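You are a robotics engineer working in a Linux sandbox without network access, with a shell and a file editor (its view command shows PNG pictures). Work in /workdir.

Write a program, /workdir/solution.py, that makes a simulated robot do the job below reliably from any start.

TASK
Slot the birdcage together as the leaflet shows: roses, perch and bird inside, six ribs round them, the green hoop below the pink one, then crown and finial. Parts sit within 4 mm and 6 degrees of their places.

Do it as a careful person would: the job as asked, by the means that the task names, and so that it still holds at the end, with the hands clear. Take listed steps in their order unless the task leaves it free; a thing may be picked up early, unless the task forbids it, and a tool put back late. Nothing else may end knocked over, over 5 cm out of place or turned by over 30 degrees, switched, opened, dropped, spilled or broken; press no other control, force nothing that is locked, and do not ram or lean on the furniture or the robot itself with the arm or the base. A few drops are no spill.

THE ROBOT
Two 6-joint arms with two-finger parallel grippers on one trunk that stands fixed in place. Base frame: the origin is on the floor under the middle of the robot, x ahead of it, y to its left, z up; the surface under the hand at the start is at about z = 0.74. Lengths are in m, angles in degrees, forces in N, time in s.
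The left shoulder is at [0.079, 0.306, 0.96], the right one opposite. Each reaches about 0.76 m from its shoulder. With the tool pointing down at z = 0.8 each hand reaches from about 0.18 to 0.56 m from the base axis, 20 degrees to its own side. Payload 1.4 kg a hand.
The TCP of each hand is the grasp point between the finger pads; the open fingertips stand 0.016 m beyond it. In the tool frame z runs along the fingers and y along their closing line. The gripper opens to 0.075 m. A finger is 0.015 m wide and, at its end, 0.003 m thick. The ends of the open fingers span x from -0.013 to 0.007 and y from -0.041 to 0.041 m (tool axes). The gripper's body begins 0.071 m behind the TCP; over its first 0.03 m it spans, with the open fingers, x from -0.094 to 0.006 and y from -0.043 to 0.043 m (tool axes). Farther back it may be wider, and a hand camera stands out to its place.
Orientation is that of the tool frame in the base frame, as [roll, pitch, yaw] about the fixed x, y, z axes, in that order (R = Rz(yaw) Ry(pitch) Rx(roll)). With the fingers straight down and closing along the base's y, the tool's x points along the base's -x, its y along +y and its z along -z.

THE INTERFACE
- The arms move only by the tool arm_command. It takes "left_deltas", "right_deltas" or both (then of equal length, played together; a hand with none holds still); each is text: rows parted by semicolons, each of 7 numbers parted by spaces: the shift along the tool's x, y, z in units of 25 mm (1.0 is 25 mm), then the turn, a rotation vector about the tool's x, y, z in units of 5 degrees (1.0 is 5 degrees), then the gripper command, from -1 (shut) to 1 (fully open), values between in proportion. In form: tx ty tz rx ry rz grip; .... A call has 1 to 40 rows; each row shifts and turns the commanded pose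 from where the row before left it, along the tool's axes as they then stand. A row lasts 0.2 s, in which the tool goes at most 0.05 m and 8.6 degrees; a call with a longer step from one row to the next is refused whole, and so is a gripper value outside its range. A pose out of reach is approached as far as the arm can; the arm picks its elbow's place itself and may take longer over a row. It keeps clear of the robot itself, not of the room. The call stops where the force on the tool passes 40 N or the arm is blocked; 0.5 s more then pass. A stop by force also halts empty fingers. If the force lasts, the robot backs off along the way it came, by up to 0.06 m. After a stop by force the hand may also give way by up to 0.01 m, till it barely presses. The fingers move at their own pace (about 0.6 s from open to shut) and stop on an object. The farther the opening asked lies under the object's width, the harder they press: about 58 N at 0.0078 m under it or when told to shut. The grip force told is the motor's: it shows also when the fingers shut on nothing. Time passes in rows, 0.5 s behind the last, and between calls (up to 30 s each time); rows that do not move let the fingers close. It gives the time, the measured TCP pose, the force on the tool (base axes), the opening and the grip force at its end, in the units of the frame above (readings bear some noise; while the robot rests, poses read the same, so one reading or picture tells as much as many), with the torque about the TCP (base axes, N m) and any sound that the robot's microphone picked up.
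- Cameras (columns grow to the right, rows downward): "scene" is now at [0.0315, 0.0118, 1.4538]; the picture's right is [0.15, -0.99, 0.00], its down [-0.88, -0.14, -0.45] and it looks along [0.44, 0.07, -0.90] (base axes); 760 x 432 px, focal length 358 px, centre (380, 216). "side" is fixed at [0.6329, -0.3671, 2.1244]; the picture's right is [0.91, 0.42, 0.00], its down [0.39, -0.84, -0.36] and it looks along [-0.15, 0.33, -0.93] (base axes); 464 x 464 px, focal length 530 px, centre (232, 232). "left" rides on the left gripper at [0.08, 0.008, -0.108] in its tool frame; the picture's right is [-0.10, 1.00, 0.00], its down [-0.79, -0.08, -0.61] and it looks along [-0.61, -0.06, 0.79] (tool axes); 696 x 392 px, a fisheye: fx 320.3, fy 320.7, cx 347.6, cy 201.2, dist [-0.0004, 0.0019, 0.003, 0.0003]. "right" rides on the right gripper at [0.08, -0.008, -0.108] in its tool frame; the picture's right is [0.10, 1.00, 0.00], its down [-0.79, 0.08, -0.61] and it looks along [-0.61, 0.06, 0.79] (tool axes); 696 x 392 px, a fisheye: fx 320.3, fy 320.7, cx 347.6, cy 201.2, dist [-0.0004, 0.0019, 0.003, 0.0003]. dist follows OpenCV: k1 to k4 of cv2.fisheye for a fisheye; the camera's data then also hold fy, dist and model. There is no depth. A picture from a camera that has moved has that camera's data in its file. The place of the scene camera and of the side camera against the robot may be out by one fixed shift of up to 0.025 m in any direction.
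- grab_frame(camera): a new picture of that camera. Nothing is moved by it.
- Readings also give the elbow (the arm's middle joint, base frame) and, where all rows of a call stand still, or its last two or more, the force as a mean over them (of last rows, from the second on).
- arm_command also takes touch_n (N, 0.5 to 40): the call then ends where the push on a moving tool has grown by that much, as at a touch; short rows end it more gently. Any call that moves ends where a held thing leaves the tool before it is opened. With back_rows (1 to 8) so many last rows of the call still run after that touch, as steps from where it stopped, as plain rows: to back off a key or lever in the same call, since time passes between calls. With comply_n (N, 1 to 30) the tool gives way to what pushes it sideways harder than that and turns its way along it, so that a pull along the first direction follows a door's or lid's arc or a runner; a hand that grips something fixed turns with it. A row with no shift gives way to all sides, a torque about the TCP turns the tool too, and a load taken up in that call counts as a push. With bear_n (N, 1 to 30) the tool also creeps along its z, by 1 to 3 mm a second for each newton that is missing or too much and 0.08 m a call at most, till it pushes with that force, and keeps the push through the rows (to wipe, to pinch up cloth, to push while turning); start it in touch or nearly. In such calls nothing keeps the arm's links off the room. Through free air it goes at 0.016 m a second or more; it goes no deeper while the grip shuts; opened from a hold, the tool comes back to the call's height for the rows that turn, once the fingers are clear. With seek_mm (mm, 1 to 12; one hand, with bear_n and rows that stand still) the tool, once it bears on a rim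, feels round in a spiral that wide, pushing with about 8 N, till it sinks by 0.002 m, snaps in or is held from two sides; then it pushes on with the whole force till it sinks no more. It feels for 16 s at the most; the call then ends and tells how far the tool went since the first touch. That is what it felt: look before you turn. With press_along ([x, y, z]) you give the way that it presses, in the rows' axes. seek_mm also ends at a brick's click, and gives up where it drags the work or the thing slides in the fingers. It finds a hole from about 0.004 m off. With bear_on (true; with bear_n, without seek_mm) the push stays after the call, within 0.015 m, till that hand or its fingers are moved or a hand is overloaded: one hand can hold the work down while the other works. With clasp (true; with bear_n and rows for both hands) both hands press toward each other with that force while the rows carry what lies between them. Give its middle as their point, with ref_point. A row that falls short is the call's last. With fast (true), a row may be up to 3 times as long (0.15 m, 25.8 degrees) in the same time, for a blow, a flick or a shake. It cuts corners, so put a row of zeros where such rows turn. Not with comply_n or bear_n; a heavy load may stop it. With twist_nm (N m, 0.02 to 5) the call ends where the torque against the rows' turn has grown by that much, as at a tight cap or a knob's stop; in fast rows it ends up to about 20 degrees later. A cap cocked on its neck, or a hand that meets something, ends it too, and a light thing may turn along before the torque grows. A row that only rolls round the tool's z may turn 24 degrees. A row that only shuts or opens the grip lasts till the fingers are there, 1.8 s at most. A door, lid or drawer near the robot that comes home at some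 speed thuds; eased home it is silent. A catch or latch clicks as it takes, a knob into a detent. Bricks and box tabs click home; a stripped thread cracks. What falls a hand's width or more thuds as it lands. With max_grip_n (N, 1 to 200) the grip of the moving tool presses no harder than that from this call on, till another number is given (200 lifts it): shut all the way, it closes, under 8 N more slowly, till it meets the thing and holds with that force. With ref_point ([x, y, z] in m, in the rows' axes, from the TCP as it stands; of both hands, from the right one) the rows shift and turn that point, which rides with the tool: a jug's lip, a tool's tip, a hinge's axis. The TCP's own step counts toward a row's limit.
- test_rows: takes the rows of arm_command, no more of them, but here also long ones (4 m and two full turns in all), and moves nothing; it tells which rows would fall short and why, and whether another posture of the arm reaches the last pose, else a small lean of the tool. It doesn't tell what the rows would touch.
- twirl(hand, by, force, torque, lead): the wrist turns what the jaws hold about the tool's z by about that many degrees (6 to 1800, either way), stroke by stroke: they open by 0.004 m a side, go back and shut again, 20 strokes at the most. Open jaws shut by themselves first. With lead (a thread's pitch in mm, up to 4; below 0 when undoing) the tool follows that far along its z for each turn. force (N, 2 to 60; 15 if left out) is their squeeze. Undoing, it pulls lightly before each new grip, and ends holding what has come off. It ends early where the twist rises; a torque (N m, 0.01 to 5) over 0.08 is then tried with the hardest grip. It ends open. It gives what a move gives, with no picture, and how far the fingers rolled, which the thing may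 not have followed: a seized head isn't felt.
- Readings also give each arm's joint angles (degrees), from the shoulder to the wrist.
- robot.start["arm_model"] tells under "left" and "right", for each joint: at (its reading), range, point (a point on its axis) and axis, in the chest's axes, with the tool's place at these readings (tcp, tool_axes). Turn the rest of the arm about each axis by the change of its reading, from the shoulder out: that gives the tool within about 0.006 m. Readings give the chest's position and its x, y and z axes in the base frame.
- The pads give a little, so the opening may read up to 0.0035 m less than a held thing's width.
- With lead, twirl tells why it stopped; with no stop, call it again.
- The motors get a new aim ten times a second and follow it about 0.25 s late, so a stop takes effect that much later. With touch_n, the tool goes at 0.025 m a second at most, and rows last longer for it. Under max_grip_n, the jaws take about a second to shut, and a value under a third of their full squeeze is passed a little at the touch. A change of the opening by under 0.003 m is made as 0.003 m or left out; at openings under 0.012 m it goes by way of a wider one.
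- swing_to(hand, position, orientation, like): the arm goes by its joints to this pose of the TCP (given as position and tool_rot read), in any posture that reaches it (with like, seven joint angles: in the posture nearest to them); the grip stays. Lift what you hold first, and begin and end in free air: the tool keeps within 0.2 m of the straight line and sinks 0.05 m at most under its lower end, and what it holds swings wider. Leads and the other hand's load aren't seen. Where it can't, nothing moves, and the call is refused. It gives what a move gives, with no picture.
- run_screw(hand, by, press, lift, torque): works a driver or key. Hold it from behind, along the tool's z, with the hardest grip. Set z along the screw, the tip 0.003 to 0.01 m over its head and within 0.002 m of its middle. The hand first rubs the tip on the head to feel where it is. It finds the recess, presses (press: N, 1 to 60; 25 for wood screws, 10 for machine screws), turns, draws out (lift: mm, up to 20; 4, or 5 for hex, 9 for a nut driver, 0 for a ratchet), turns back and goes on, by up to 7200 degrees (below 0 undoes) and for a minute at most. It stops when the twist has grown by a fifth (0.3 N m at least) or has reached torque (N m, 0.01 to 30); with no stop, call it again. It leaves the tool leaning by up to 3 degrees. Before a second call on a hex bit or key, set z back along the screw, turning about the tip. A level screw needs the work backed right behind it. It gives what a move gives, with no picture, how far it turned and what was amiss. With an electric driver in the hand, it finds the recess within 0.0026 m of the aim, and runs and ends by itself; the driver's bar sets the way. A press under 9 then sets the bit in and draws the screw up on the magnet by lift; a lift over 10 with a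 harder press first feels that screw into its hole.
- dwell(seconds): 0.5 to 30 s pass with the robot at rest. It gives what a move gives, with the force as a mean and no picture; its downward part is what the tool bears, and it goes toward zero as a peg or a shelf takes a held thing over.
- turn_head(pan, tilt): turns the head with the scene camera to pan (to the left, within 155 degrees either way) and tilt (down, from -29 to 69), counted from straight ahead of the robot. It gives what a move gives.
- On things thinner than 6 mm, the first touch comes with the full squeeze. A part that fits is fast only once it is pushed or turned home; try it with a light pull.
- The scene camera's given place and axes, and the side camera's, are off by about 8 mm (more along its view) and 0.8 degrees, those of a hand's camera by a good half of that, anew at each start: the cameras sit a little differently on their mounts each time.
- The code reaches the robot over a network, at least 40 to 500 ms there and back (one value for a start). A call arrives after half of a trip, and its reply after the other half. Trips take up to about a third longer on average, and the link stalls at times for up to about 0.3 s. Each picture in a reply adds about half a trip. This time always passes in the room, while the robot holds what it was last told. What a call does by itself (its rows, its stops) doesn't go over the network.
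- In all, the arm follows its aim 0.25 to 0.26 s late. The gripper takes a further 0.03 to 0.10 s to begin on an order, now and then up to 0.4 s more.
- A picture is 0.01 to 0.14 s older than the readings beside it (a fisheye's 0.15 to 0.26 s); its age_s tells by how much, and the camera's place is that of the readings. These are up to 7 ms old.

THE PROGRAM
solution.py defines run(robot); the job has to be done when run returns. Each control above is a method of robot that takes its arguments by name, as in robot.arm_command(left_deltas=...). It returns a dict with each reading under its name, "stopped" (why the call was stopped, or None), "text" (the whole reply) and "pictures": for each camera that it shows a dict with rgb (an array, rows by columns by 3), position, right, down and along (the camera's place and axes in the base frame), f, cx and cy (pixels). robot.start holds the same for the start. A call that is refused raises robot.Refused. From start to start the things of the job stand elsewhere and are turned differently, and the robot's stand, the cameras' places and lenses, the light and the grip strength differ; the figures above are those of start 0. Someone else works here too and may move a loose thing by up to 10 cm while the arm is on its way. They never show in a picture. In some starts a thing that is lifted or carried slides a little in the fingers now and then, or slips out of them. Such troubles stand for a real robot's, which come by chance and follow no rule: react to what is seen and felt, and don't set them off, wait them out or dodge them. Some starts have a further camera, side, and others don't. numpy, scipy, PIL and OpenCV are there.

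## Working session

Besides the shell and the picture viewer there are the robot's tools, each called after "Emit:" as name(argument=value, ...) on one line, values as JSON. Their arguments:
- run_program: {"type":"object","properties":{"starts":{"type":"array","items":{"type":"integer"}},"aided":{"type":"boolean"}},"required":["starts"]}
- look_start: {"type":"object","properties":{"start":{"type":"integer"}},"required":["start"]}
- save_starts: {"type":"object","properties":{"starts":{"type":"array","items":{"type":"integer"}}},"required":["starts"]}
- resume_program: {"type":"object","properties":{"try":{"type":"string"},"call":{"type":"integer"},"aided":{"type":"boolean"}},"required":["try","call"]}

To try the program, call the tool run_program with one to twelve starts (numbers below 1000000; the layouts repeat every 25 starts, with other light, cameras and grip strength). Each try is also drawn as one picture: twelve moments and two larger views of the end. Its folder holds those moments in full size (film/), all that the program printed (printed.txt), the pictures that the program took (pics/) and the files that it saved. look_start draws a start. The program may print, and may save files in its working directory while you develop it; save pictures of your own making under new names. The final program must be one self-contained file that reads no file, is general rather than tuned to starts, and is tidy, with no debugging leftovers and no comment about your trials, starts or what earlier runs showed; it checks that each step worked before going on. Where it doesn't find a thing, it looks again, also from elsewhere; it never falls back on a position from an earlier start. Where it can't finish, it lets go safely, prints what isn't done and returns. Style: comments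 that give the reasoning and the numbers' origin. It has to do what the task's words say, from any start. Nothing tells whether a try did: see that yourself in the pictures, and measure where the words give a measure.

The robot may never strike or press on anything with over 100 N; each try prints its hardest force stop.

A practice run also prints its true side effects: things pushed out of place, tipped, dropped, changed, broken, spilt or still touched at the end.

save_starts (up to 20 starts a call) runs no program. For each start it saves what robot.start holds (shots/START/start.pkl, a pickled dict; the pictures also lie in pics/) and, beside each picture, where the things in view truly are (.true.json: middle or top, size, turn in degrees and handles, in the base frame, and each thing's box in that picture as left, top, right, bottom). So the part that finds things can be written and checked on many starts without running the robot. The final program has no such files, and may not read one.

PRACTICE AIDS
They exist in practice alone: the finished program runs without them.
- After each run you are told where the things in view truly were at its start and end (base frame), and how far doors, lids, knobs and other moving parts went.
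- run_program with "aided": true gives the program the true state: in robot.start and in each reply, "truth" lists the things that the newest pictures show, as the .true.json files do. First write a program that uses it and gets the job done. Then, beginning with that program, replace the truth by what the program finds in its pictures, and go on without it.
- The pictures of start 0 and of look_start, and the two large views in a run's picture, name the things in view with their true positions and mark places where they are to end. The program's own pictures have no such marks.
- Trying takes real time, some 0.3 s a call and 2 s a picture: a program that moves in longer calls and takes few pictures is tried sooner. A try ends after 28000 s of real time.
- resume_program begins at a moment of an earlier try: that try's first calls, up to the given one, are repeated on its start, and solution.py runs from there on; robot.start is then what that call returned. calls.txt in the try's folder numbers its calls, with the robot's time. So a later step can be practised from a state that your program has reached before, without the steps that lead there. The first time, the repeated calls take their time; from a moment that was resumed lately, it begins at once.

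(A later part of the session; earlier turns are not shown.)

```bash
cd /workdir && wc -l src/*.py && cat src/a_geom.py src/d_arm.py src/g_room.py
```

```text
   100 src/a_geom.py
    70 src/b_view.py
    83 src/c_board.py
   127 src/d_arm.py
   173 src/e_shapes.py
   258 src/f_fit.py
   188 src/g_room.py
   172 src/h_rig.py
   188 src/i_grasps.py
   175 src/j_find.py
   209 src/k_plan.py
   686 src/l_job.py
  2429 total
import collections
import contextlib
import copy
import functools
import itertools

import cv2
import numpy as np
from scipy.linalg import block_diag
from scipy.ndimage import minimum_filter1d
from scipy.spatial import ConvexHull, cKDTree
from scipy.spatial.distance import cdist
from scipy.spatial.transform import Rotation

# ----------------------------------------------------------------------------------------------
# Poses. Lengths are in mm and angles in degrees throughout; a pose is a 4 x 4 matrix.
# ----------------------------------------------------------------------------------------------

X, Y, Z = np.eye(3)


def unit(v):
    v = np.asarray(v, float)
    return v / (np.linalg.norm(v, axis=-1, keepdims=True) + 1e-12)


def turn(vector):
    """Rotation matrix of a rotation vector in degrees."""
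    return cv2.Rodrigues(np.radians(np.asarray(vector, float)))[0]


def turn_of(R):
    return np.degrees(Rotation.from_matrix(R).as_rotvec())


def pose(R=None, p=(0, 0, 0)):
    T = np.eye(4)
    if R is not None:
        T[:3, :3] = R
    T[:3, 3] = p
    return T


def inverse(T):
    return pose(T[:3, :3].T, -T[:3, :3].T @ T[:3, 3])


def carry(T, points):
    return np.asarray(points, float) @ T[:3, :3].T + T[:3, 3]


def shifted(T, by):
    return pose(T[:3, :3], T[:3, 3] + by)


def nudged(T, step, about=None):
    """T turned by step[3:] about a point (its own origin by default) and shifted by step[:3]."""
    about = T[:3, 3] if about is None else about
    R = turn(step[3:])
    return pose(R @ T[:3, :3], R @ (T[:3, 3] - about) + about + step[:3])


def step_between(A, B):
    """The step that nudges A into B."""
    return np.r_[B[:3, 3] - A[:3, 3], turn_of(B[:3, :3] @ A[:3, :3].T)]


def spread_of(mm, degrees, R=np.eye(3)):
    """The covariance of a step, from its spreads along and about the axes of R."""
    both = np.kron(np.eye(2), R)
    return both @ np.diag(np.r_[np.broadcast_to(mm, 3), np.broadcast_to(degrees, 3)] ** 2.0) @ both.T


def spread_at(covariance, offset):
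    """The same uncertainty, told for steps about a point that lies offset away."""
    lever = np.eye(6)
    lever[:3, 3:] = np.radians(np.cross(np.eye(3), offset)).T
    return lever @ covariance @ lever.T


def spread_turned(covariance, R):
    both = np.kron(np.eye(2), R)
    return both @ covariance @ both.T


def angle_between(a, b):
    return np.degrees(np.arccos(np.clip(np.sum(unit(a) * unit(b), -1), -1, 1)))


def swing(a, b):
    """The smallest rotation that takes direction a to direction b."""
    axis = np.cross(a, b)
    if np.linalg.norm(axis) < 1e-9:
        axis = np.cross(a, [0.3, 0.5, 0.8])
    return turn(unit(axis) * angle_between(a, b))


def heading(degrees):
    a = np.radians(degrees)
    return np.stack([np.cos(a), np.sin(a), np.zeros_like(a)], -1)


# ----------------------------------------------------------------------------------------------
# The arms. Link lengths are those of robot.start["arm_model"]; poses here are in the base frame.
# Joints: azimuth, shoulder, elbow, wrist pitch, wrist yaw, roll.
# ----------------------------------------------------------------------------------------------

HANDS = ("left", "right")
OTHER = {"left": "right", "right": "left"}
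SHOULDER = {"left": np.array([60.0, 300, 960]), "right": np.array([60.0, -300, 960])}
SHOULDER_OUT, UPPER_ARM, WRIST_LINK = 20, 264, 74
FOREARM, FOREARM_BEND = np.hypot(245, 60), np.arctan2(60, 245)
WRIST_TO_TCP = np.array([44, 0, 166.3])
JOINT_LOW = np.array([-140, -88, 14, -88, -88, -118.0])   # an elbow under 14 degrees is past stretched
JOINT_HIGH = np.array([140, 118, 175, 88, 88, 118.0])


def about(axis, radians):
    """Rotation matrices about one coordinate axis, for an array of angles."""
    c, s = np.cos(radians), np.sin(radians)
    i, j = (axis + 1) % 3, (axis + 2) % 3
    R = np.zeros(np.shape(radians) + (3, 3))
    R[..., axis, axis], R[..., i, i], R[..., j, j], R[..., j, i], R[..., i, j] = 1, c, c, s, -s
    return R


def joints_for(hand, T):
    """Joint angles for an array of tool poses, and how many degrees each stays clear of the limits."""
    R, wrist = T[..., :3, :3], T[..., :3, 3] - T[..., :3, :3] @ WRIST_TO_TCP - SHOULDER[hand]
    azimuth = np.arctan2(wrist[..., 1], wrist[..., 0])
    R = about(2, -azimuth) @ R
    yaw, pitch = np.arcsin(np.clip(R[..., 1, 2], -1, 1)), np.arctan2(-R[..., 2, 2], R[..., 0, 2])
    out = np.hypot(wrist[..., 0], wrist[..., 1]) - SHOULDER_OUT - WRIST_LINK * np.cos(pitch)
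    up = wrist[..., 2] + WRIST_LINK * np.sin(pitch)
    span = np.hypot(out, up)
    inner = np.arccos(np.clip((UPPER_ARM ** 2 + FOREARM ** 2 - span ** 2) / (2 * UPPER_ARM * FOREARM), -1, 1))
    shoulder = np.arctan2(out, up) - np.arctan2(FOREARM * np.sin(inner), UPPER_ARM - FOREARM * np.cos(inner))
    elbow = np.pi - inner + FOREARM_BEND
    rest = about(1, -np.pi / 2) @ about(2, -yaw) @ about(1, -pitch) @ R
    q = np.degrees(np.stack([azimuth, shoulder, elbow, pitch - shoulder - elbow + np.pi / 2, yaw,
                             np.arctan2(rest[..., 1, 0], rest[..., 0, 0])], -1))
    room = np.minimum(q - JOINT_LOW, JOINT_HIGH - q)
    room[..., 2] -= 15 * (q[..., 2] < 60)                 # near full stretch a few mm cost many degrees
    return q, room.min(-1)


def chain(hand, joints):
    """For an array of postures: a point on each joint's axis, the axes, and the tool's pose."""
    q = np.moveaxis(np.radians(joints), -1, 0)
    slope, pitch = q[1] + q[2] - np.pi / 2 - FOREARM_BEND, q[1] + q[2] + q[3] - np.pi / 2
    plane = about(2, q[0])
    falls = np.stack([0 * slope, 0 * slope, q[1] - np.pi / 2, slope, pitch, pitch], -1)
    links = about(1, falls)[..., 0] * np.array([0, SHOULDER_OUT, UPPER_ARM, FOREARM, WRIST_LINK, 0])[:, None]
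    points = SHOULDER[hand] + np.cumsum(links, -2) @ np.swapaxes(plane, -1, -2)
    wrist = plane @ about(1, pitch)
    T = np.zeros(np.shape(pitch) + (4, 4))
    T[..., :3, :3] = wrist @ about(2, q[4]) @ about(1, np.pi / 2) @ about(2, q[5])
    T[..., :3, 3], T[..., 3, 3] = points[..., 5, :] + T[..., :3, :3] @ WRIST_TO_TCP, 1
    axes = np.stack([plane[..., 2], plane[..., 1], plane[..., 1], plane[..., 1], wrist[..., 2], T[..., :3, 2]], -2)
    return points, axes, T


def tool_turn(towards, tilt, roll=0.0):
    """The tool leaning from straight down towards a heading, its camera behind and below when roll is 0."""
    return turn(Z * towards) @ turn(-Y * tilt) @ turn(Y * 180) @ turn(Z * roll)


class ArmError:
    """Learns, from located pictures, how far the true tool pose lies from the one that the motors tell.

    A Gaussian process in the base frame: joint offsets, sag under gravity and a shift of the whole board explain
    most of it; a part that is smooth in the posture and a part that fades with travel take the rest."""

    def __init__(self, hand, read):
        self.hand, self.sights, self.solved = hand, [], None
        self.last_joints, self.travel, self.play = joints_for(hand, read)[0], 0.0, 0.0

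    def _after(self, joints):
        """The degrees travelled in all, and the side to which the azimuth's gear play (0.3 degrees) is taken up."""
        change = joints - self.last_joints
        return self.travel + np.abs(change).max(), np.clip(self.play + change[0] / 0.15, -1, 1)

    def moved_to(self, read):
        joints = joints_for(self.hand, read)[0]
        (self.travel, self.play), self.last_joints = self._after(joints), joints

    def _terms(self, read):
        joints = joints_for(self.hand, read)[0]
        points, axes, T = chain(self.hand, joints)
        J = np.c_[np.radians(np.cross(axes, T[:3, 3] - points)), axes].T
        masses = np.array([points[2], points[3], carry(T, [-44, 0, -100])])
        carried = np.array([[0, 0, 0], [1.5, 1, 1], [0, 1, 1], [0, 0, 1], [0, 0, 1], [0, 0, 0.3]])
        load = (np.einsum("jmk,jk->jm", np.cross(masses - points[:, None], -Z), axes) * carried).sum(1)
        whole = np.eye(6)
        whole[:3, 3:] = np.radians(np.cross(np.eye(3), T[:3, 3] - SHOULDER[self.hand])).T
        travel, play = self._after(joints)
        linear = np.c_[2.0 * J, J * load / [1, 1000, 500, 150, 150, 40], whole * [10, 10, 4, 0.7, 0.7, 1],
                       np.kron(np.eye(2), T[:3, :3]) * [0.7, 0.7, 0.7, 0.3, 0.3, 0.3], 0.1 * play * J[:, 0]]
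        return joints, travel, linear, np.c_[J * [0.5, 0.5, 0.7, 1, 1, 1], np.diag([2.5, 2.5, 2.5, 0.2, 0.2, 0.2])]

    @staticmethod
    def _kernel(a, b):
        apart = np.sum(((a[0][:, None] - b[0]) / 35) ** 2, -1)
        near = 0.2 ** 2 * np.exp(-0.5 * apart) + 0.15 ** 2 * np.exp(-np.abs(a[1][:, None] - b[1]) / 60)
        return (np.concatenate(a[2]) @ np.concatenate(b[2]).T
                + np.kron(near, np.ones((6, 6))) * (np.concatenate(a[3]) @ np.concatenate(b[3]).T))

    def learn(self, read, true, covariance):
        self.sights = self.sights[-39:] + [(*self._terms(read), step_between(read, true), covariance)]
        known = [np.array(column) for column in zip(*self.sights)]
        gain = np.linalg.inv(self._kernel(known, known) + block_diag(*known[5]))
        self.solved = known, gain, gain @ known[4].ravel()

    def true_pose(self, read):
        """The likeliest true pose for a reading, and its covariance."""
        here = [np.array([term]) for term in self._terms(read)]
        if self.solved is None:
            return read, self._kernel(here, here)
        known, gain, weights = self.solved
        link = self._kernel(here, known)
        return nudged(read, link @ weights), self._kernel(here, here) - link @ gain @ link.T

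    def reading_for(self, true):
        read = true
        for _ in range(3):
            read = nudged(read, step_between(self.true_pose(read)[0], true))
        return read
# ----------------------------------------------------------------------------------------------
# Clearance. An arm is a set of balls; what stands around is a cloud of surface points.
# ----------------------------------------------------------------------------------------------

CAMERA_RADIUS = 22


@functools.lru_cache(256)
def gripper_balls(opening):
    """Centres in the tool's frame and radii, for the fingers, the body, the camera and its stalk."""
    balls, z = [], 14.8
    while z > -62:
        back, thick = (np.interp(-z, -FINGER[:, 0], FINGER[:, k]) for k in (1, 2))
        r = thick / 2
        count = int((FINGER_FRONT - back - thick) / max(4, 1.4 * r)) + 2
        balls += [(x, side * (opening / 2 + r), z, r)
                  for x in np.linspace(FINGER_FRONT - r, back + r, count) for side in (-1, 1)]
        z -= max(3.5, 1.3 * r)
    balls += [(x, y, -75, 16) for x in (-8, -30, -52, -76) for y in (-35, -12, 12, 35)]
    balls += [(-44, 0, z, 32) for z in (-105, -130, -155, -180)]
    balls += [(x, 0, -120, 10) for x in (0, 15, 30, 45, 60)] + [(82, y, -110, CAMERA_RADIUS) for y in (-6, 6)]
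    balls = np.array(balls)
    return balls[:, :3], balls[:, 3]


OUTERMOST = np.array([[0, 0, 14, 0], [82, 0, -110, CAMERA_RADIUS], [-44, 0, -180, 32],
                      *([x, y, -75, 16] for x in (-8, -76) for y in (-35, 35))], float)


def place_all(poses, points):
    return points @ np.swapaxes(poses[:, :3, :3], 1, 2) + poses[:, None, :3, 3]


def arm_balls(hand, board, poses, opening, load=None):
    """The whole arm's balls in the board's frame, for an array of tool poses. load: a solid and its pose in the tool."""
    points, axes, _ = chain(hand, joints_for(hand, board @ poses)[0])
    shoulder, elbow, wrist, fork = points[:, 1], points[:, 2], points[:, 3], points[:, 4]
    links = np.stack([shoulder + s * (elbow - shoulder) for s in (0.4, 0.7, 1)]
                     + [elbow + s * (wrist - elbow) for s in (0.2, 0.4, 0.6, 0.8, 1)]
                     + [fork + out * axes[:, 4] for out in (35, 62)], 1)               # the wrist's yaw motor
    centres, radii = gripper_balls(round(opening))
    if load is not None:
        skin = carry(load[1], load[0].skin(5.0))
        centres, radii = np.r_[centres, skin], np.r_[radii, np.zeros(len(skin))]
    return (np.concatenate([place_all(poses, centres), carry(inverse(board), links)], 1),
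            np.r_[radii, 48, 48, 52, 48, 45, 45, 42, 42, 38, 42])


BEAM_FRONT, BEAM_Z = 165, (790, 856)      # base frame: the beam that both arms stand on, as their cameras see it
BEAM = Solid([(block([-50, BEAM_FRONT], [-450, 450], BEAM_Z), "dark")])
LEAFLET_FRONT = MAT[1] + 45               # the leaflet stands behind the mat


class Room:
    """What a hand has to keep clear of: things as (solid, pose) pairs, and perhaps the other arm's balls."""

    CUBE, CUBES, CORNER = 5, (140, 280, 70), np.array([-400, -700, -30])

    def __init__(self, board, things, other_arm=None):
        self.board, self.other_arm = board, other_arm
        self.tree = cKDTree(np.vstack([np.zeros((0, 3))] + [carry(T, solid.skin()) for solid, T in things]),
                            leafsize=32, balanced_tree=False, compact_nodes=False)
        self.field = np.zeros(self.CUBES, np.float32)         # distances from the cubes' middles, filled in as needed

    def _distance(self, points, slack=0.0):
        return np.minimum(self.tree.query(points, eps=slack, distance_upper_bound=95)[0], 95)

    def _rough_distance(self, points):
        cubes = np.clip(((points - self.CORNER) / self.CUBE).astype(int), 0, np.array(self.CUBES) - 1)
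        index = np.ravel_multi_index(np.moveaxis(cubes, -1, 0), self.CUBES)
        new = np.unique(index[self.field.flat[index] == 0])
        middles = (np.transpose(np.unravel_index(new, self.CUBES)) + 0.5) * self.CUBE + self.CORNER
        self.field.flat[new] = self._distance(middles, 0.15)
        return self.field.flat[index]

    def arm_gaps(self, centres, radii):
        others, sizes = self.other_arm
        return (cdist(centres.reshape(-1, 3), others) - sizes).min(1).reshape(centres.shape[:2]) - radii

    def ball_gaps(self, centres, radii, exact_under=None):
        """The gap round each ball of each row. It is exact for the row's nearest balls, or else under exact_under."""
        gap = self._rough_distance(centres) - radii
        near = gap < (np.minimum(gap.min(1, keepdims=True), 25) if exact_under is None else exact_under) + self.CUBE
        gap[near] = self._distance(centres[near]) - radii[np.nonzero(near)[1]]
        # It does no harm if a fingertip or a load grazes the mat, so for them it counts as a little lower.
        gap = np.minimum(gap, centres[..., 2] - ground_under(centres) - radii + 2.5 * (radii < 3))
        gap = np.minimum(gap, np.maximum(LEAFLET_FRONT - centres[..., 0], centres[..., 2] - 350) - radii)
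        x, _, z = np.moveaxis(carry(self.board, centres), -1, 0)
        # The robot refuses to bring a gripper's body within some 13 mm of the beam; the cameras' balls are ample as it is.
        beam = np.hypot(np.maximum(x - BEAM_FRONT, 0), z - np.clip(z, *BEAM_Z)) - np.where(radii == CAMERA_RADIUS, -5, 13)
        gap = np.minimum(gap, beam - radii)
        return gap if self.other_arm is None or not len(gap) else np.minimum(gap, self.arm_gaps(centres, radii))

    def gaps(self, centres, radii):
        """The least gap for each row of balls; gaps over 30 mm aren't told apart."""
        return np.minimum(self.ball_gaps(centres, radii).min(1), 30)

    def roughly_clear(self, poses, margin):
        """A quick first sieve for tool poses, by the gripper's outermost balls alone."""
        return self.gaps(place_all(poses, OUTERMOST[:, :3]), OUTERMOST[:, 3]) > margin

    def clearance(self, hand, poses, opening, load=None):
        """For each tool pose the least gap round the arm and its load."""
        return self.gaps(*arm_balls(hand, self.board, poses, opening, load)) if len(poses) else np.zeros(0)


def straight(A, B, step=10.0):
    """Poses on the straight way from A to B, without A."""
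    change = step_between(A, B)
    count = int(max(np.linalg.norm(change[:3]) / step, np.linalg.norm(change[3:]) / 3)) + 1
    return np.array([nudged(A, change * k / count) for k in range(1, count + 1)])


def evenly(a, b):
    """Postures at most 2 degrees apart that turn each joint evenly from a to b, without a."""
    count = int(np.abs(b - a).max() / 2) + 1
    return a + np.arange(1, count + 1)[:, None] / count * (b - a)


def grow_route(starts, goals, free):
    """Postures from one of the starts to one of the goals with free(a, b) between each two, or None.

    Two trees grow towards random postures and towards each other till they meet (RRT-Connect)."""
    trees, dice = [[[q] for q in starts], [[q] for q in goals]], np.random.default_rng(2)

    def extend(tree, target):
        route = min(tree, key=lambda r: np.abs(r[-1] - target).max())
        for q in [*evenly(route[-1], target)[5:-1:6], target]:
            if not free(route[-1], q):
                return route, False
            route = [*route, q]
            tree.append(route)
        return route, True

    for k in range(400):
        target = starts[0] + dice.random() * (goals[0] - starts[0]) + dice.normal(0, 15 + k / 10, 6)
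        one, _ = extend(trees[k % 2], np.clip(target, JOINT_LOW + 20, JOINT_HIGH - 10))
        two, met = extend(trees[1 - k % 2], one[-1])
        if met:
            rest = (one + two[-2::-1])[::-1 if k % 2 else 1]
            route = [rest.pop(0)]
            while rest:
                rest = rest[next(j for j in reversed(range(len(rest))) if j == 0 or free(route[-1], rest[j])):]
                route.append(rest.pop(0))
            return route
    return None


def find_way(room, hand, A, B, opening, load=None, share=1.0):
    """A way from A to B that stays in reach and keeps its distance from everything, or None.

    The hand and its load keep 20 mm off and the arm's links 28, or a share of that. Near either end a ball may come
    12 mm closer than it is there, but no closer than the closest of them; further on it has to gain room steadily."""
    ends, radii = arm_balls(hand, room.board, np.array([A, B]), opening, load)
    gaps, wanted = room.ball_gaps(ends, radii, 40), np.where(radii > 25, 28, 20) * share
    at_ends = np.maximum(gaps.min(1, keepdims=True), gaps - 12 / share ** 2) - 1.5
    least_room = min(3.0, *joints_for(hand, room.board @ np.array([A, B]))[1]) - 1

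    def fine(way):
        if joints_for(hand, room.board @ way)[1].min() < least_room:
            return False
        for k in range(min(4, len(way))):
            centres = arm_balls(hand, room.board, way[k::4], opening, load)[0]
            away = np.linalg.norm(centres[:, None] - ends, axis=-1)
            need = np.minimum(wanted, (at_ends + 0.25 * share * np.maximum(away - 25, 0)).min(1))
            if (room.ball_gaps(centres, radii, need) < need).any():
                return False
        return True

    def poses(postures):
        return inverse(room.board) @ chain(hand, postures)[2]

    def exits(T):
        """Postures that a straight move up or back along the fingers leads to."""
        moves = ((40, 0), (15, 40), (90, 0), (60, 60), (150, 0), (130, 70), (220, 30))
        stops = [U for up, back in moves for U in [shifted(T, Z * up - T[:3, 2] * back)] if fine(straight(T, U))]
        return joints_for(hand, room.board @ np.array([T, *stops]))[0]

    def free(a, b):
        return fine(poses(evenly(a, b)))

    starts, goals = exits(A), exits(B)
    pairs = sorted(itertools.product(starts, goals), key=lambda p: np.abs(np.diff([starts[0], *p, goals[0]], axis=0)).max(1).sum())
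    route = next((pair for pair in pairs if free(*pair)), None) or grow_route(starts, goals, free)
    if route is None:
        return find_way(room, hand, A, B, opening, load, 0.5) if share == 1 else None
    return np.concatenate([straight(A, poses(route[0])), *(poses(evenly(a, b)) for a, b in zip(route, route[1:])),
                           straight(poses(route[-1]), B)])
```

```bash
cd /workdir && cat src/h_rig.py src/i_grasps.py
```

```text
# ----------------------------------------------------------------------------------------------
# The robot, seen from the board: true poses go in and come out, rows and readings stay in here.
# ----------------------------------------------------------------------------------------------

class Trouble(Exception):
    """A step did not work out; the caller looks again and tries anew."""


class Rig:
    def __init__(self, robot):
        self.robot, self.reply = robot, robot.start
        first = {name: View(robot.start["pictures"][name]) for name in ("scene", *HANDS)}
        self.white = dict.fromkeys(first, np.float32([180, 180, 180]))
        self.mount, self.finger_views = dict(MOUNT), {hand: [] for hand in HANDS}
        self.board, places = find_board(first.values()), []         # in the base frame
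        self.floor = np.eye(4)                                      # the cage's floor, in the board's frame
        for name, view in first.items():
            self._balance(name, view)
            view.T = inverse(self.board) @ view.told
            fit = locate_camera(view, spread_of(20, 2.5), self.fixtures(), self.floor)
            if fit.support > 0.62:
                places.append(step_between(self.board, view.told @ inverse(fit.T)) * [1, 1, 0, 0, 0, 1])
        self.board = nudged(self.board, np.median(places or [np.zeros(6)], 0))
        self.error = {hand: ArmError(hand, self.reading(hand)) for hand in HANDS}
        self.aim = {hand: self.reading(hand) for hand in HANDS}     # where the rows are thought to have sent the tool
        self.asked = dict.fromkeys(HANDS, WIDEST)                   # the opening that the rows ask for
        self.first_views = [self._from_hand(hand, first[hand], self.fixtures()) for hand in HANDS]
        self.first_views.append(self._from_head(first["scene"], self.fixtures()))

    def fixtures(self):
        return [(WOODWORK, np.eye(4)), (FLOOR, self.floor)]

    def reading(self, hand):
        R = Rotation.from_euler("xyz", self.reply[hand + "_tool_rot"], degrees=True).as_matrix()
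        return pose(R, np.array(self.reply[hand + "_position"]) * 1000)

    def opening(self, hand):
        return self.reply[hand + "_grip_width"] * 1000

    def force(self, hand):
        return np.linalg.norm(self.reply[hand + "_wrist_force"])

    def tool(self, hand):
        return inverse(self.board) @ self.error[hand].true_pose(self.reading(hand))[0]

    def balls(self, hand):
        centres, radii = arm_balls(hand, self.board, self.tool(hand)[None], self.opening(hand))
        return centres[0], radii

    def look(self, camera, things):
        """A new picture, located against the board. things are what may hide the board's marks."""
        view = View(self.robot.grab_frame(camera=camera)["pictures"][camera])
        return self._from_hand(camera, view, things) if camera in HANDS else self._from_head(view, things)

    def _balance(self, camera, view):
        white = white_of(view)
        self.white[camera] = self.white[camera] if white is None else white
        view.balanced = view.rgb / self.white[camera]

    def _mark_arms(self, view, hands):
        view.screens = [(gripper_solid(round(self.opening(hand))), self.tool(hand)) for hand in HANDS]
        view.screens.append((BEAM, inverse(self.board)))
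        centres, radii = map(np.concatenate, zip(*map(self.balls, hands)))
        view.arms = centres[radii > 20], radii[radii > 20] + 5

    def _from_head(self, view, things):
        self._balance("scene", view)
        self._mark_arms(view, HANDS)
        view.T = inverse(self.board) @ view.told
        fit = locate_camera(view, spread_of(20, 2.5), things, self.floor)
        view.T, view.located = fit.T, fit.support > LOCATED
        return view

    def _expect(self, hand, view):
        self._mark_arms(view, [OTHER[hand]])
        view.tool = self.tool(hand)
        view.T = view.tool @ self.mount[hand]

    def doubt(self, hand, point):
        """The covariance of the tool's pose, for steps about a point."""
        covariance = spread_turned(self.error[hand].true_pose(self.reading(hand))[1], self.board[:3, :3].T)
        return spread_at(covariance, point - self.tool(hand)[:3, 3])

    def _from_hand(self, hand, view, things):
        """Finds where a hand's picture was taken from, and learns the arm's error from that."""
        self._balance(hand, view)
        view.opening = self.opening(hand)
        if len(self.finger_views[hand]) < 4 and self.asked[hand] > 30:
            self.finger_views[hand].append(view)
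            self.mount[hand] = find_mount(hand, self.finger_views[hand])[0]
        self._expect(hand, view)
        # The second try is for a cage that has been nudged, the third for the whole board.
        for leeway, floor in ((spread_of(2, 0.3), self.floor), (spread_of(2, 0.3), None), (spread_of(12, 1.5), self.floor)):
            fit = locate_camera(view, 2 * self.doubt(hand, view.T[:3, 3]) + leeway, things, floor)
            view.located = fit.support > LOCATED and fit.count > 80
            if view.located:
                found = fit.T @ inverse(self.mount[hand])
                noise = spread_at(0.3 * fit.covariance, (found - fit.T)[:3, 3]) + spread_of(0.1, 0.03)
                # What the arm's own error can't account for is put down to the board, which lies loose on the table.
                surprise, doubt = step_between(found, view.tool), self.doubt(hand, view.tool[:3, 3]) + noise
                if np.linalg.norm(surprise[:2]) > 3 + 3 * np.sqrt(np.trace(doubt[:2, :2])):
                    self.board = self.board @ nudged(np.eye(4), surprise * [1, 1, 0, 0, 0, 1], found[:3, 3])
                self.correct(hand, view, found, noise)
                break
        return view

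    def correct(self, hand, view, found, noise):
        """Takes in where the tool was found to be, and sets the picture that it has just taken right by that."""
        self.error[hand].learn(self.reading(hand), self.board @ found, spread_turned(noise, self.board[:3, :3]))
        self._expect(hand, view)

    def send(self, hand, aims, pace=40.0, opening=None, pressing=False, **options):
        """Plays rows through these poses, which are readings, at pace mm a row (one for all, or one each); then sets
        the jaws to opening. Returns why the robot stopped, or None."""
        def size(A, B, mm):
            change = step_between(A, B)
            return max(np.linalg.norm(change[:3]) / mm, np.linalg.norm(change[3:]) / min(8.0, mm / 3))

        stops = [self.aim[hand]]
        for aim, after, mm in zip(aims, [*aims[1:], None], np.broadcast_to(pace, len(aims))):
            if after is None or size(stops[-1], after, mm) > 1:
                change, count = step_between(stops[-1], aim), int(size(stops[-1], aim, mm)) + 1
                stops += [nudged(stops[-1], change * k / count) for k in range(1, count + 1)]
        rows = [(B, inverse(A) @ B, self.asked[hand]) for A, B in zip(stops, stops[1:])]
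        if opening is not None and (opening != self.asked[hand] or not rows):
            rows.append((stops[-1], np.eye(4), opening))
        for first in range(0, len(rows), 40):
            part = rows[first:first + 40]
            text = "; ".join("%.4f " * 6 % (*S[:3, 3] / 25, *turn_of(S[:3, :3]) / 5) + "%.3f" % (2 * jaws / WIDEST - 1)
                             for _, S, jaws in part)
            self.reply = self.robot.arm_command(**{hand + "_deltas": text}, **options)
            stopped, read, error = self.reply["stopped"], self.reading(hand), self.error[hand]
            if stopped:
                self.aim[hand] = read
                error.moved_to(read)
                return stopped
            for aim, _, _ in part[:-1]:
                if abs(joints_for(hand, aim)[0][0] - error.last_joints[0]) > 0.5:
                    error.moved_to(aim)
            error.moved_to(read)
            self.aim[hand], _, self.asked[hand] = part[-1]
            if not pressing:
                # A free tool comes to rest a millimetre off its aim, now here, now there; a larger miss means
                # that the aim wasn't where it was thought to be.
                miss = step_between(self.aim[hand], read)
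                self.aim[hand] = nudged(self.aim[hand], miss * (1.0 if np.abs(miss).max() > 3 else 0.6))
        return None

    def follow(self, hand, way, **options):
        return self.send(hand, [self.error[hand].reading_for(self.board @ T) for T in way], **options)

    def move(self, hand, goal, pace=12.0, **options):
        return self.follow(hand, straight(self.tool(hand), goal), pace=pace, **options)

    def shift(self, hand, *offsets, pace=12.0, **options):
        """Straight moves to these offsets from the present aim, so that nothing else is asked of the joints."""
        return self.send(hand, [shifted(self.aim[hand], self.board[:3, :3] @ by) for by in offsets], pace=pace, **options)

    def withdraw(self, hand, by):
        """A move from where the tool is rather than from its aim, so that it leaves off pressing and drags nothing."""
        return self.send(hand, [shifted(self.reading(hand), self.board[:3, :3] @ by)], pace=5)

    def settle(self, hand, goal, within, point=np.zeros(3), tries=3):
        """Sends the tool to goal again till a point that rides with it is within so many mm, height counting half."""
        for _ in range(tries):
            if np.linalg.norm((carry(goal, point) - carry(self.tool(hand), point)) * [1, 1, 0.5]) < within:
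                return
            if self.move(hand, goal):
                raise Trouble("the %s hand was stopped" % hand)

    def set_jaws(self, hand, opening, force=200):
        return self.send(hand, [], opening=opening, pressing=True, max_grip_n=force)
# ----------------------------------------------------------------------------------------------
# Grasps, and where each part belongs
# ----------------------------------------------------------------------------------------------

# G is the tool's pose in the part's frame. cost ranks them: 0 for a firm, plain hold, 3 for a makeshift.
Grasp = collections.namedtuple("Grasp", "G width cost")
SPARE = 18              # the jaws open by so much more than the part is wide, where there is room


def fan(centre, closing, width, cost=0.0, depths=(7,), both_ways=True, step=15):
    """All grasps that close along one line, the fingers coming from any side. depth: the line's z in the tool."""
    closing = unit(closing)
    first = unit(np.cross(closing, Z if abs(closing[2]) < 0.9 else X))
    grasps = []
    for y in (closing, -closing)[:1 + both_ways]:
        for angle, depth in itertools.product(range(0, 360, step), depths):
            z = turn(y * angle) @ first
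            x = np.cross(y, z)
            # The pad's middle lies further back in x the further up the finger it is.
            grasps.append(Grasp(pose(np.c_[x, y, z], np.array(centre) - depth * z + 0.3 * (14 - depth) * x), width,
                                cost + 0.15 * max(depth - 7, 0)))
    return grasps


def off_a_top(grasps, up, underside):
    """For a flat part that lies on the mat: these grasps raised till the fingertips end 1 mm over its underside."""
    raised = []
    for G, width, cost in grasps:
        if G[:3, 2] @ up < -0.6:
            lowest = (carry(G, [[FINGER_FRONT, 0, 16], [FINGER[0, 1], 0, 16]]) @ up).min()
            raised.append(Grasp(shifted(G, up * (underside + 1 - lowest)), width, cost + 1))
    return raised


def rib_grasps():
    """By its faces at various heights, or, less firmly, by its edges. The lower, the nearer the hold is to the tab."""
    grasps = [g for r, z, cost in ((63, 22, 0.5), (60.5, 50, 0), (59, 75, 0), (55.5, 100, 0.2), (52.5, 120, 0.8), (24, 149, 3.5))
              for g in fan([r - SLOT_RADIUS, 0, z], Y, RIB_THICKNESS, cost, depths=(3, 9))]
    for r, z, width, cost in ((63.2, 22, 18, 2.0), (60, 58, 12.5, 1.5), (59, 75, 14, 1.5)):
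        edges = fan([r - SLOT_RADIUS, 0, z], X, width, cost)
        grasps += edges + off_a_top(edges, Y, -RIB_THICKNESS / 2) + off_a_top(edges, -Y, -RIB_THICKNESS / 2)
    return grasps


def bird_grasps():
    """Across the wings; by the tail; from the peg's tip to the back; from beak to tail; by the head; or round the
    breast, one pad in the hollow behind the head."""
    grasps = fan([-1, 0, 15], Y, 22, depths=(7, 11)) + fan([-22, 0, 16.5], [0.42, 0, 0.91], 2, 3.0, depths=(9, 13))
    grasps += fan([-2, 0, 8.5], [-0.15, 0, 1], 34, 3.5, depths=(8, 12)) + fan([0, 0, 22], [1, 0, 0.15], 53, 2.2, depths=(8, 12))
    grasps += [g for yaw in (50, 70, 90, 110, 130) for g in fan([13.5, 0, 27], heading(yaw), 14, 3.5, depths=(11,))]
    spine, nape = turn(-Y * 32)[:, 0], turn(-Y * 32)[:, 2]      # a plane square to nape touches both back and head
    for lean in range(-60, 61, 15):
        around = fan([8.3, 0, 18.5], turn(spine * lean) @ nape, 23, 1.0 + abs(lean) / 100, depths=(8, 12))
        grasps += [g for g in around if abs(g.G[:3, 2] @ spine) < 0.6]
    return grasps


def hoop_grasps(inner):
    return fan([-inner - 26, 0, 3], Y, 14, depths=(10, 13), step=5)


def without_clashes(kind, grasps):
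    """Those grasps whose open fingers come in clear of the part itself, and that shut on nothing wider."""
    tree, kept = cKDTree(SOLIDS[kind].skin(1.5)), []
    for grasp in grasps:
        gaps = []
        for opening, back in ((grasp.width + 4, 0), (grasp.width + SPARE, 15), (grasp.width + SPARE, 35)):
            centres, radii = gripper_balls(round(opening))
            gaps.append(tree.query(carry(grasp.G, centres - Z * back), distance_upper_bound=50)[0] - radii)
            gaps.append(gaps[-1][centres[:, 2] < -70] - 4)          # the body keeps further off than the fingers
        if np.concatenate(gaps).min() > 0:
            kept.append(grasp)
    return kept


# A round part's twins stand in for the grasps that close the other way round.
GRASPS = {kind: without_clashes(kind, grasps) for kind, grasps in {
    "rose": fan(Z * 15.5, Y, 27, depths=(5, 9), both_ways=False, step=10),
    "perch": (fan(Z * 46.5, Y, 16, depths=(7, 11), both_ways=False, step=10)
              + fan(Z * 24, Y, 14, 1.0, depths=(7, 11), both_ways=False, step=10)
              + fan(Z * 20.5, Z, 61, 3.0, depths=(10,), step=360)),                 # end to end
    "finial": fan(Z * 15, Y, 16, depths=(7, 11), both_ways=False, step=10),
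    "crown": fan(Z * 6.5, Y, 55, depths=(10, 13), both_ways=False, step=10),
    "bird": bird_grasps(),
    "rib": rib_grasps(),
    "green hoop": hoop_grasps(GREEN_INNER),
    "pink hoop": hoop_grasps(PINK_INNER),
}.items()}

ROUND, PEGGED = ("rose", "perch", "finial", "crown"), ("rose", "perch", "bird", "rib", "finial")


def twins(kind):
    """The turns that leave a part looking the same."""
    step = 15 if kind in ROUND else 180 if "hoop" in kind else 360
    return np.array([pose(turn(Z * a)) for a in range(0, 360, step)])


def in_slot(angle):
    return pose(turn(Z * angle), heading(angle) * SLOT_RADIUS + Z * FLOOR_TOP)


def over_floor(height, yaw=0.0):
    return pose(turn(Z * yaw), Z * (FLOOR_TOP + height))


# The leaflet's order. The far ribs go in first, while the near side is still open to reach through. The hoops lie on
# the ribs' two ledges with their tabs front and back, the crown on the ribs' shoulders; the bird looks to the right.
PLACES = ([("rose", pose(p=heading(angle) * ROSE_RADIUS + Z * FLOOR_TOP)) for angle in ROSE_ANGLES]
          + [("perch", over_floor(0)), ("bird", over_floor(51, -70))]
          + [("rib", in_slot(angle)) for angle in SLOT_ANGLES]
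          + [("green hoop", over_floor(35)), ("pink hoop", over_floor(88)), ("crown", over_floor(155)),
             ("finial", over_floor(176))])
IN_RACK = [pose(turn(Z * 180), [-14.3, 145 + 46 * k, RACK_TOP]) for k in range(6)]
ON_RAILS = {"green hoop": pose(p=[10, -187, 8]), "pink hoop": pose(p=[10, -366, 8])}

# How far above its place a part first has to fit (a peg's length; for the green hoop the upper ledge, for the pink one
# where the ribs' arcs begin), and how far above it the part is free to move sideways.
ENTRY = {"rose": 8, "perch": 10, "bird": 8, "rib": 18, "green hoop": 52, "pink hoop": 24, "crown": 10, "finial": 8}
FREE = {"rose": 20, "perch": 22, "bird": 18, "rib": 28, "green hoop": 145, "pink hoop": 93, "crown": 22, "finial": 18}
# The place whose part bears a kind, where that part has play in its own seat; and the place that, once filled, shuts it in.
BEARER = {"bird": 3, "finial": 13}
SHUT_IN_BY = {"rose": 8, "perch": 4, "bird": 8, "rib": 11, "green hoop": 12, "pink hoop": 13, "crown": 14}
STAND_OFF = 35          # the hand comes in, and backs off, by this much

# away is the direction from the tool's pose to its stand-off: back along the fingers, or else straight up.
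Stance = collections.namedtuple("Stance", "cost hand grasp tool opening away")


def moved(poses, by):
    poses = np.array(poses)
    poses[..., :3, 3] += by
    return poses


def backed(poses):
    return moved(poses, -STAND_OFF * poses[..., :3, 2])


def stand_off(stance):
    return shifted(stance.tool, STAND_OFF * stance.away)


def stances(room, hand, kind, T, lift, grasps, margin=1.0, turns=None):
    """The ways in which a hand can hold a part that is at T, open there, back off, and go up by lift; best first.

    Plans are made with a margin of 1; less is asked of a hold that is already taken, or where there is no other way.
    turns are further poses of the part, relative to T, that will do as well."""
    if not grasps:
        return []
    tools = (T @ (twins(kind) if turns is None else turns))[:, None] @ np.array([g.G for g in grasps])
    which, tools = np.tile(np.arange(len(grasps)), len(tools)), tools.reshape(-1, 4, 4)
    reach = np.minimum(*(joints_for(hand, room.board @ poses)[1] for poses in (tools, moved(tools, Z * lift))))
    left = reach > 7 * margin
    left[left] = room.roughly_clear(tools[left], 2 * margin)
    widths, itself, found = np.array([g.width for g in grasps])[which], cKDTree(carry(T, SOLIDS[kind].skin())), []

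    def sieve(those, gaps, by, jaws):
        gaps = np.minimum(gaps, room.clearance(hand, moved(tools[those], by), jaws))
        return those[gaps > 2.5 * margin], gaps[gaps > 2.5 * margin]

    for width in set(widths):
        rest, least = np.nonzero(left & (widths == width))[0], 30.0
        for up, jaws in ((0, width + 6), (lift / 2, width), (lift, width)):
            rest, least = sieve(rest, least, up * Z, jaws)
        for spare, upward in itertools.product((SPARE, 10, 6), (False, True)):
            away, opening = np.where(upward, Z, -tools[:, :3, 2]), min(width + spare, WIDEST)
            use = left[rest] & (joints_for(hand, room.board @ moved(tools[rest], STAND_OFF * away[rest]))[1] > 5 * margin)
            those, gaps = rest[use], least[use]
            for back in (0, 15, STAND_OFF):
                those, gaps = sieve(those, gaps, back * away[those], opening)
                if upward and back:
                    centres, radii = gripper_balls(round(opening))
                    apart = itself.query(place_all(moved(tools[those], back * Z), centres), distance_upper_bound=40)[0] - radii
                    those, gaps = those[apart.min(1) > 1.5], gaps[apart.min(1) > 1.5]
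            for k, gap in zip(those, gaps):
                left[k], grasp = False, grasps[which[k]]
                cost = grasp.cost / 2 + (SPARE - spare) ** 2 / 45 + 0.2 * upward + 6 / gap + 25 / min(reach[k], 35)
                found.append(Stance(cost, hand, grasp, tools[k], opening, away[k]))
    return sorted(found, key=lambda s: s.cost)


def best_of_each(stances_):
    """The cheapest stance for each hand and grasp, from a list that is sorted by cost."""
    best = {}
    for stance in stances_:
        best.setdefault((stance.hand, id(stance.grasp)), stance)
    return best
```

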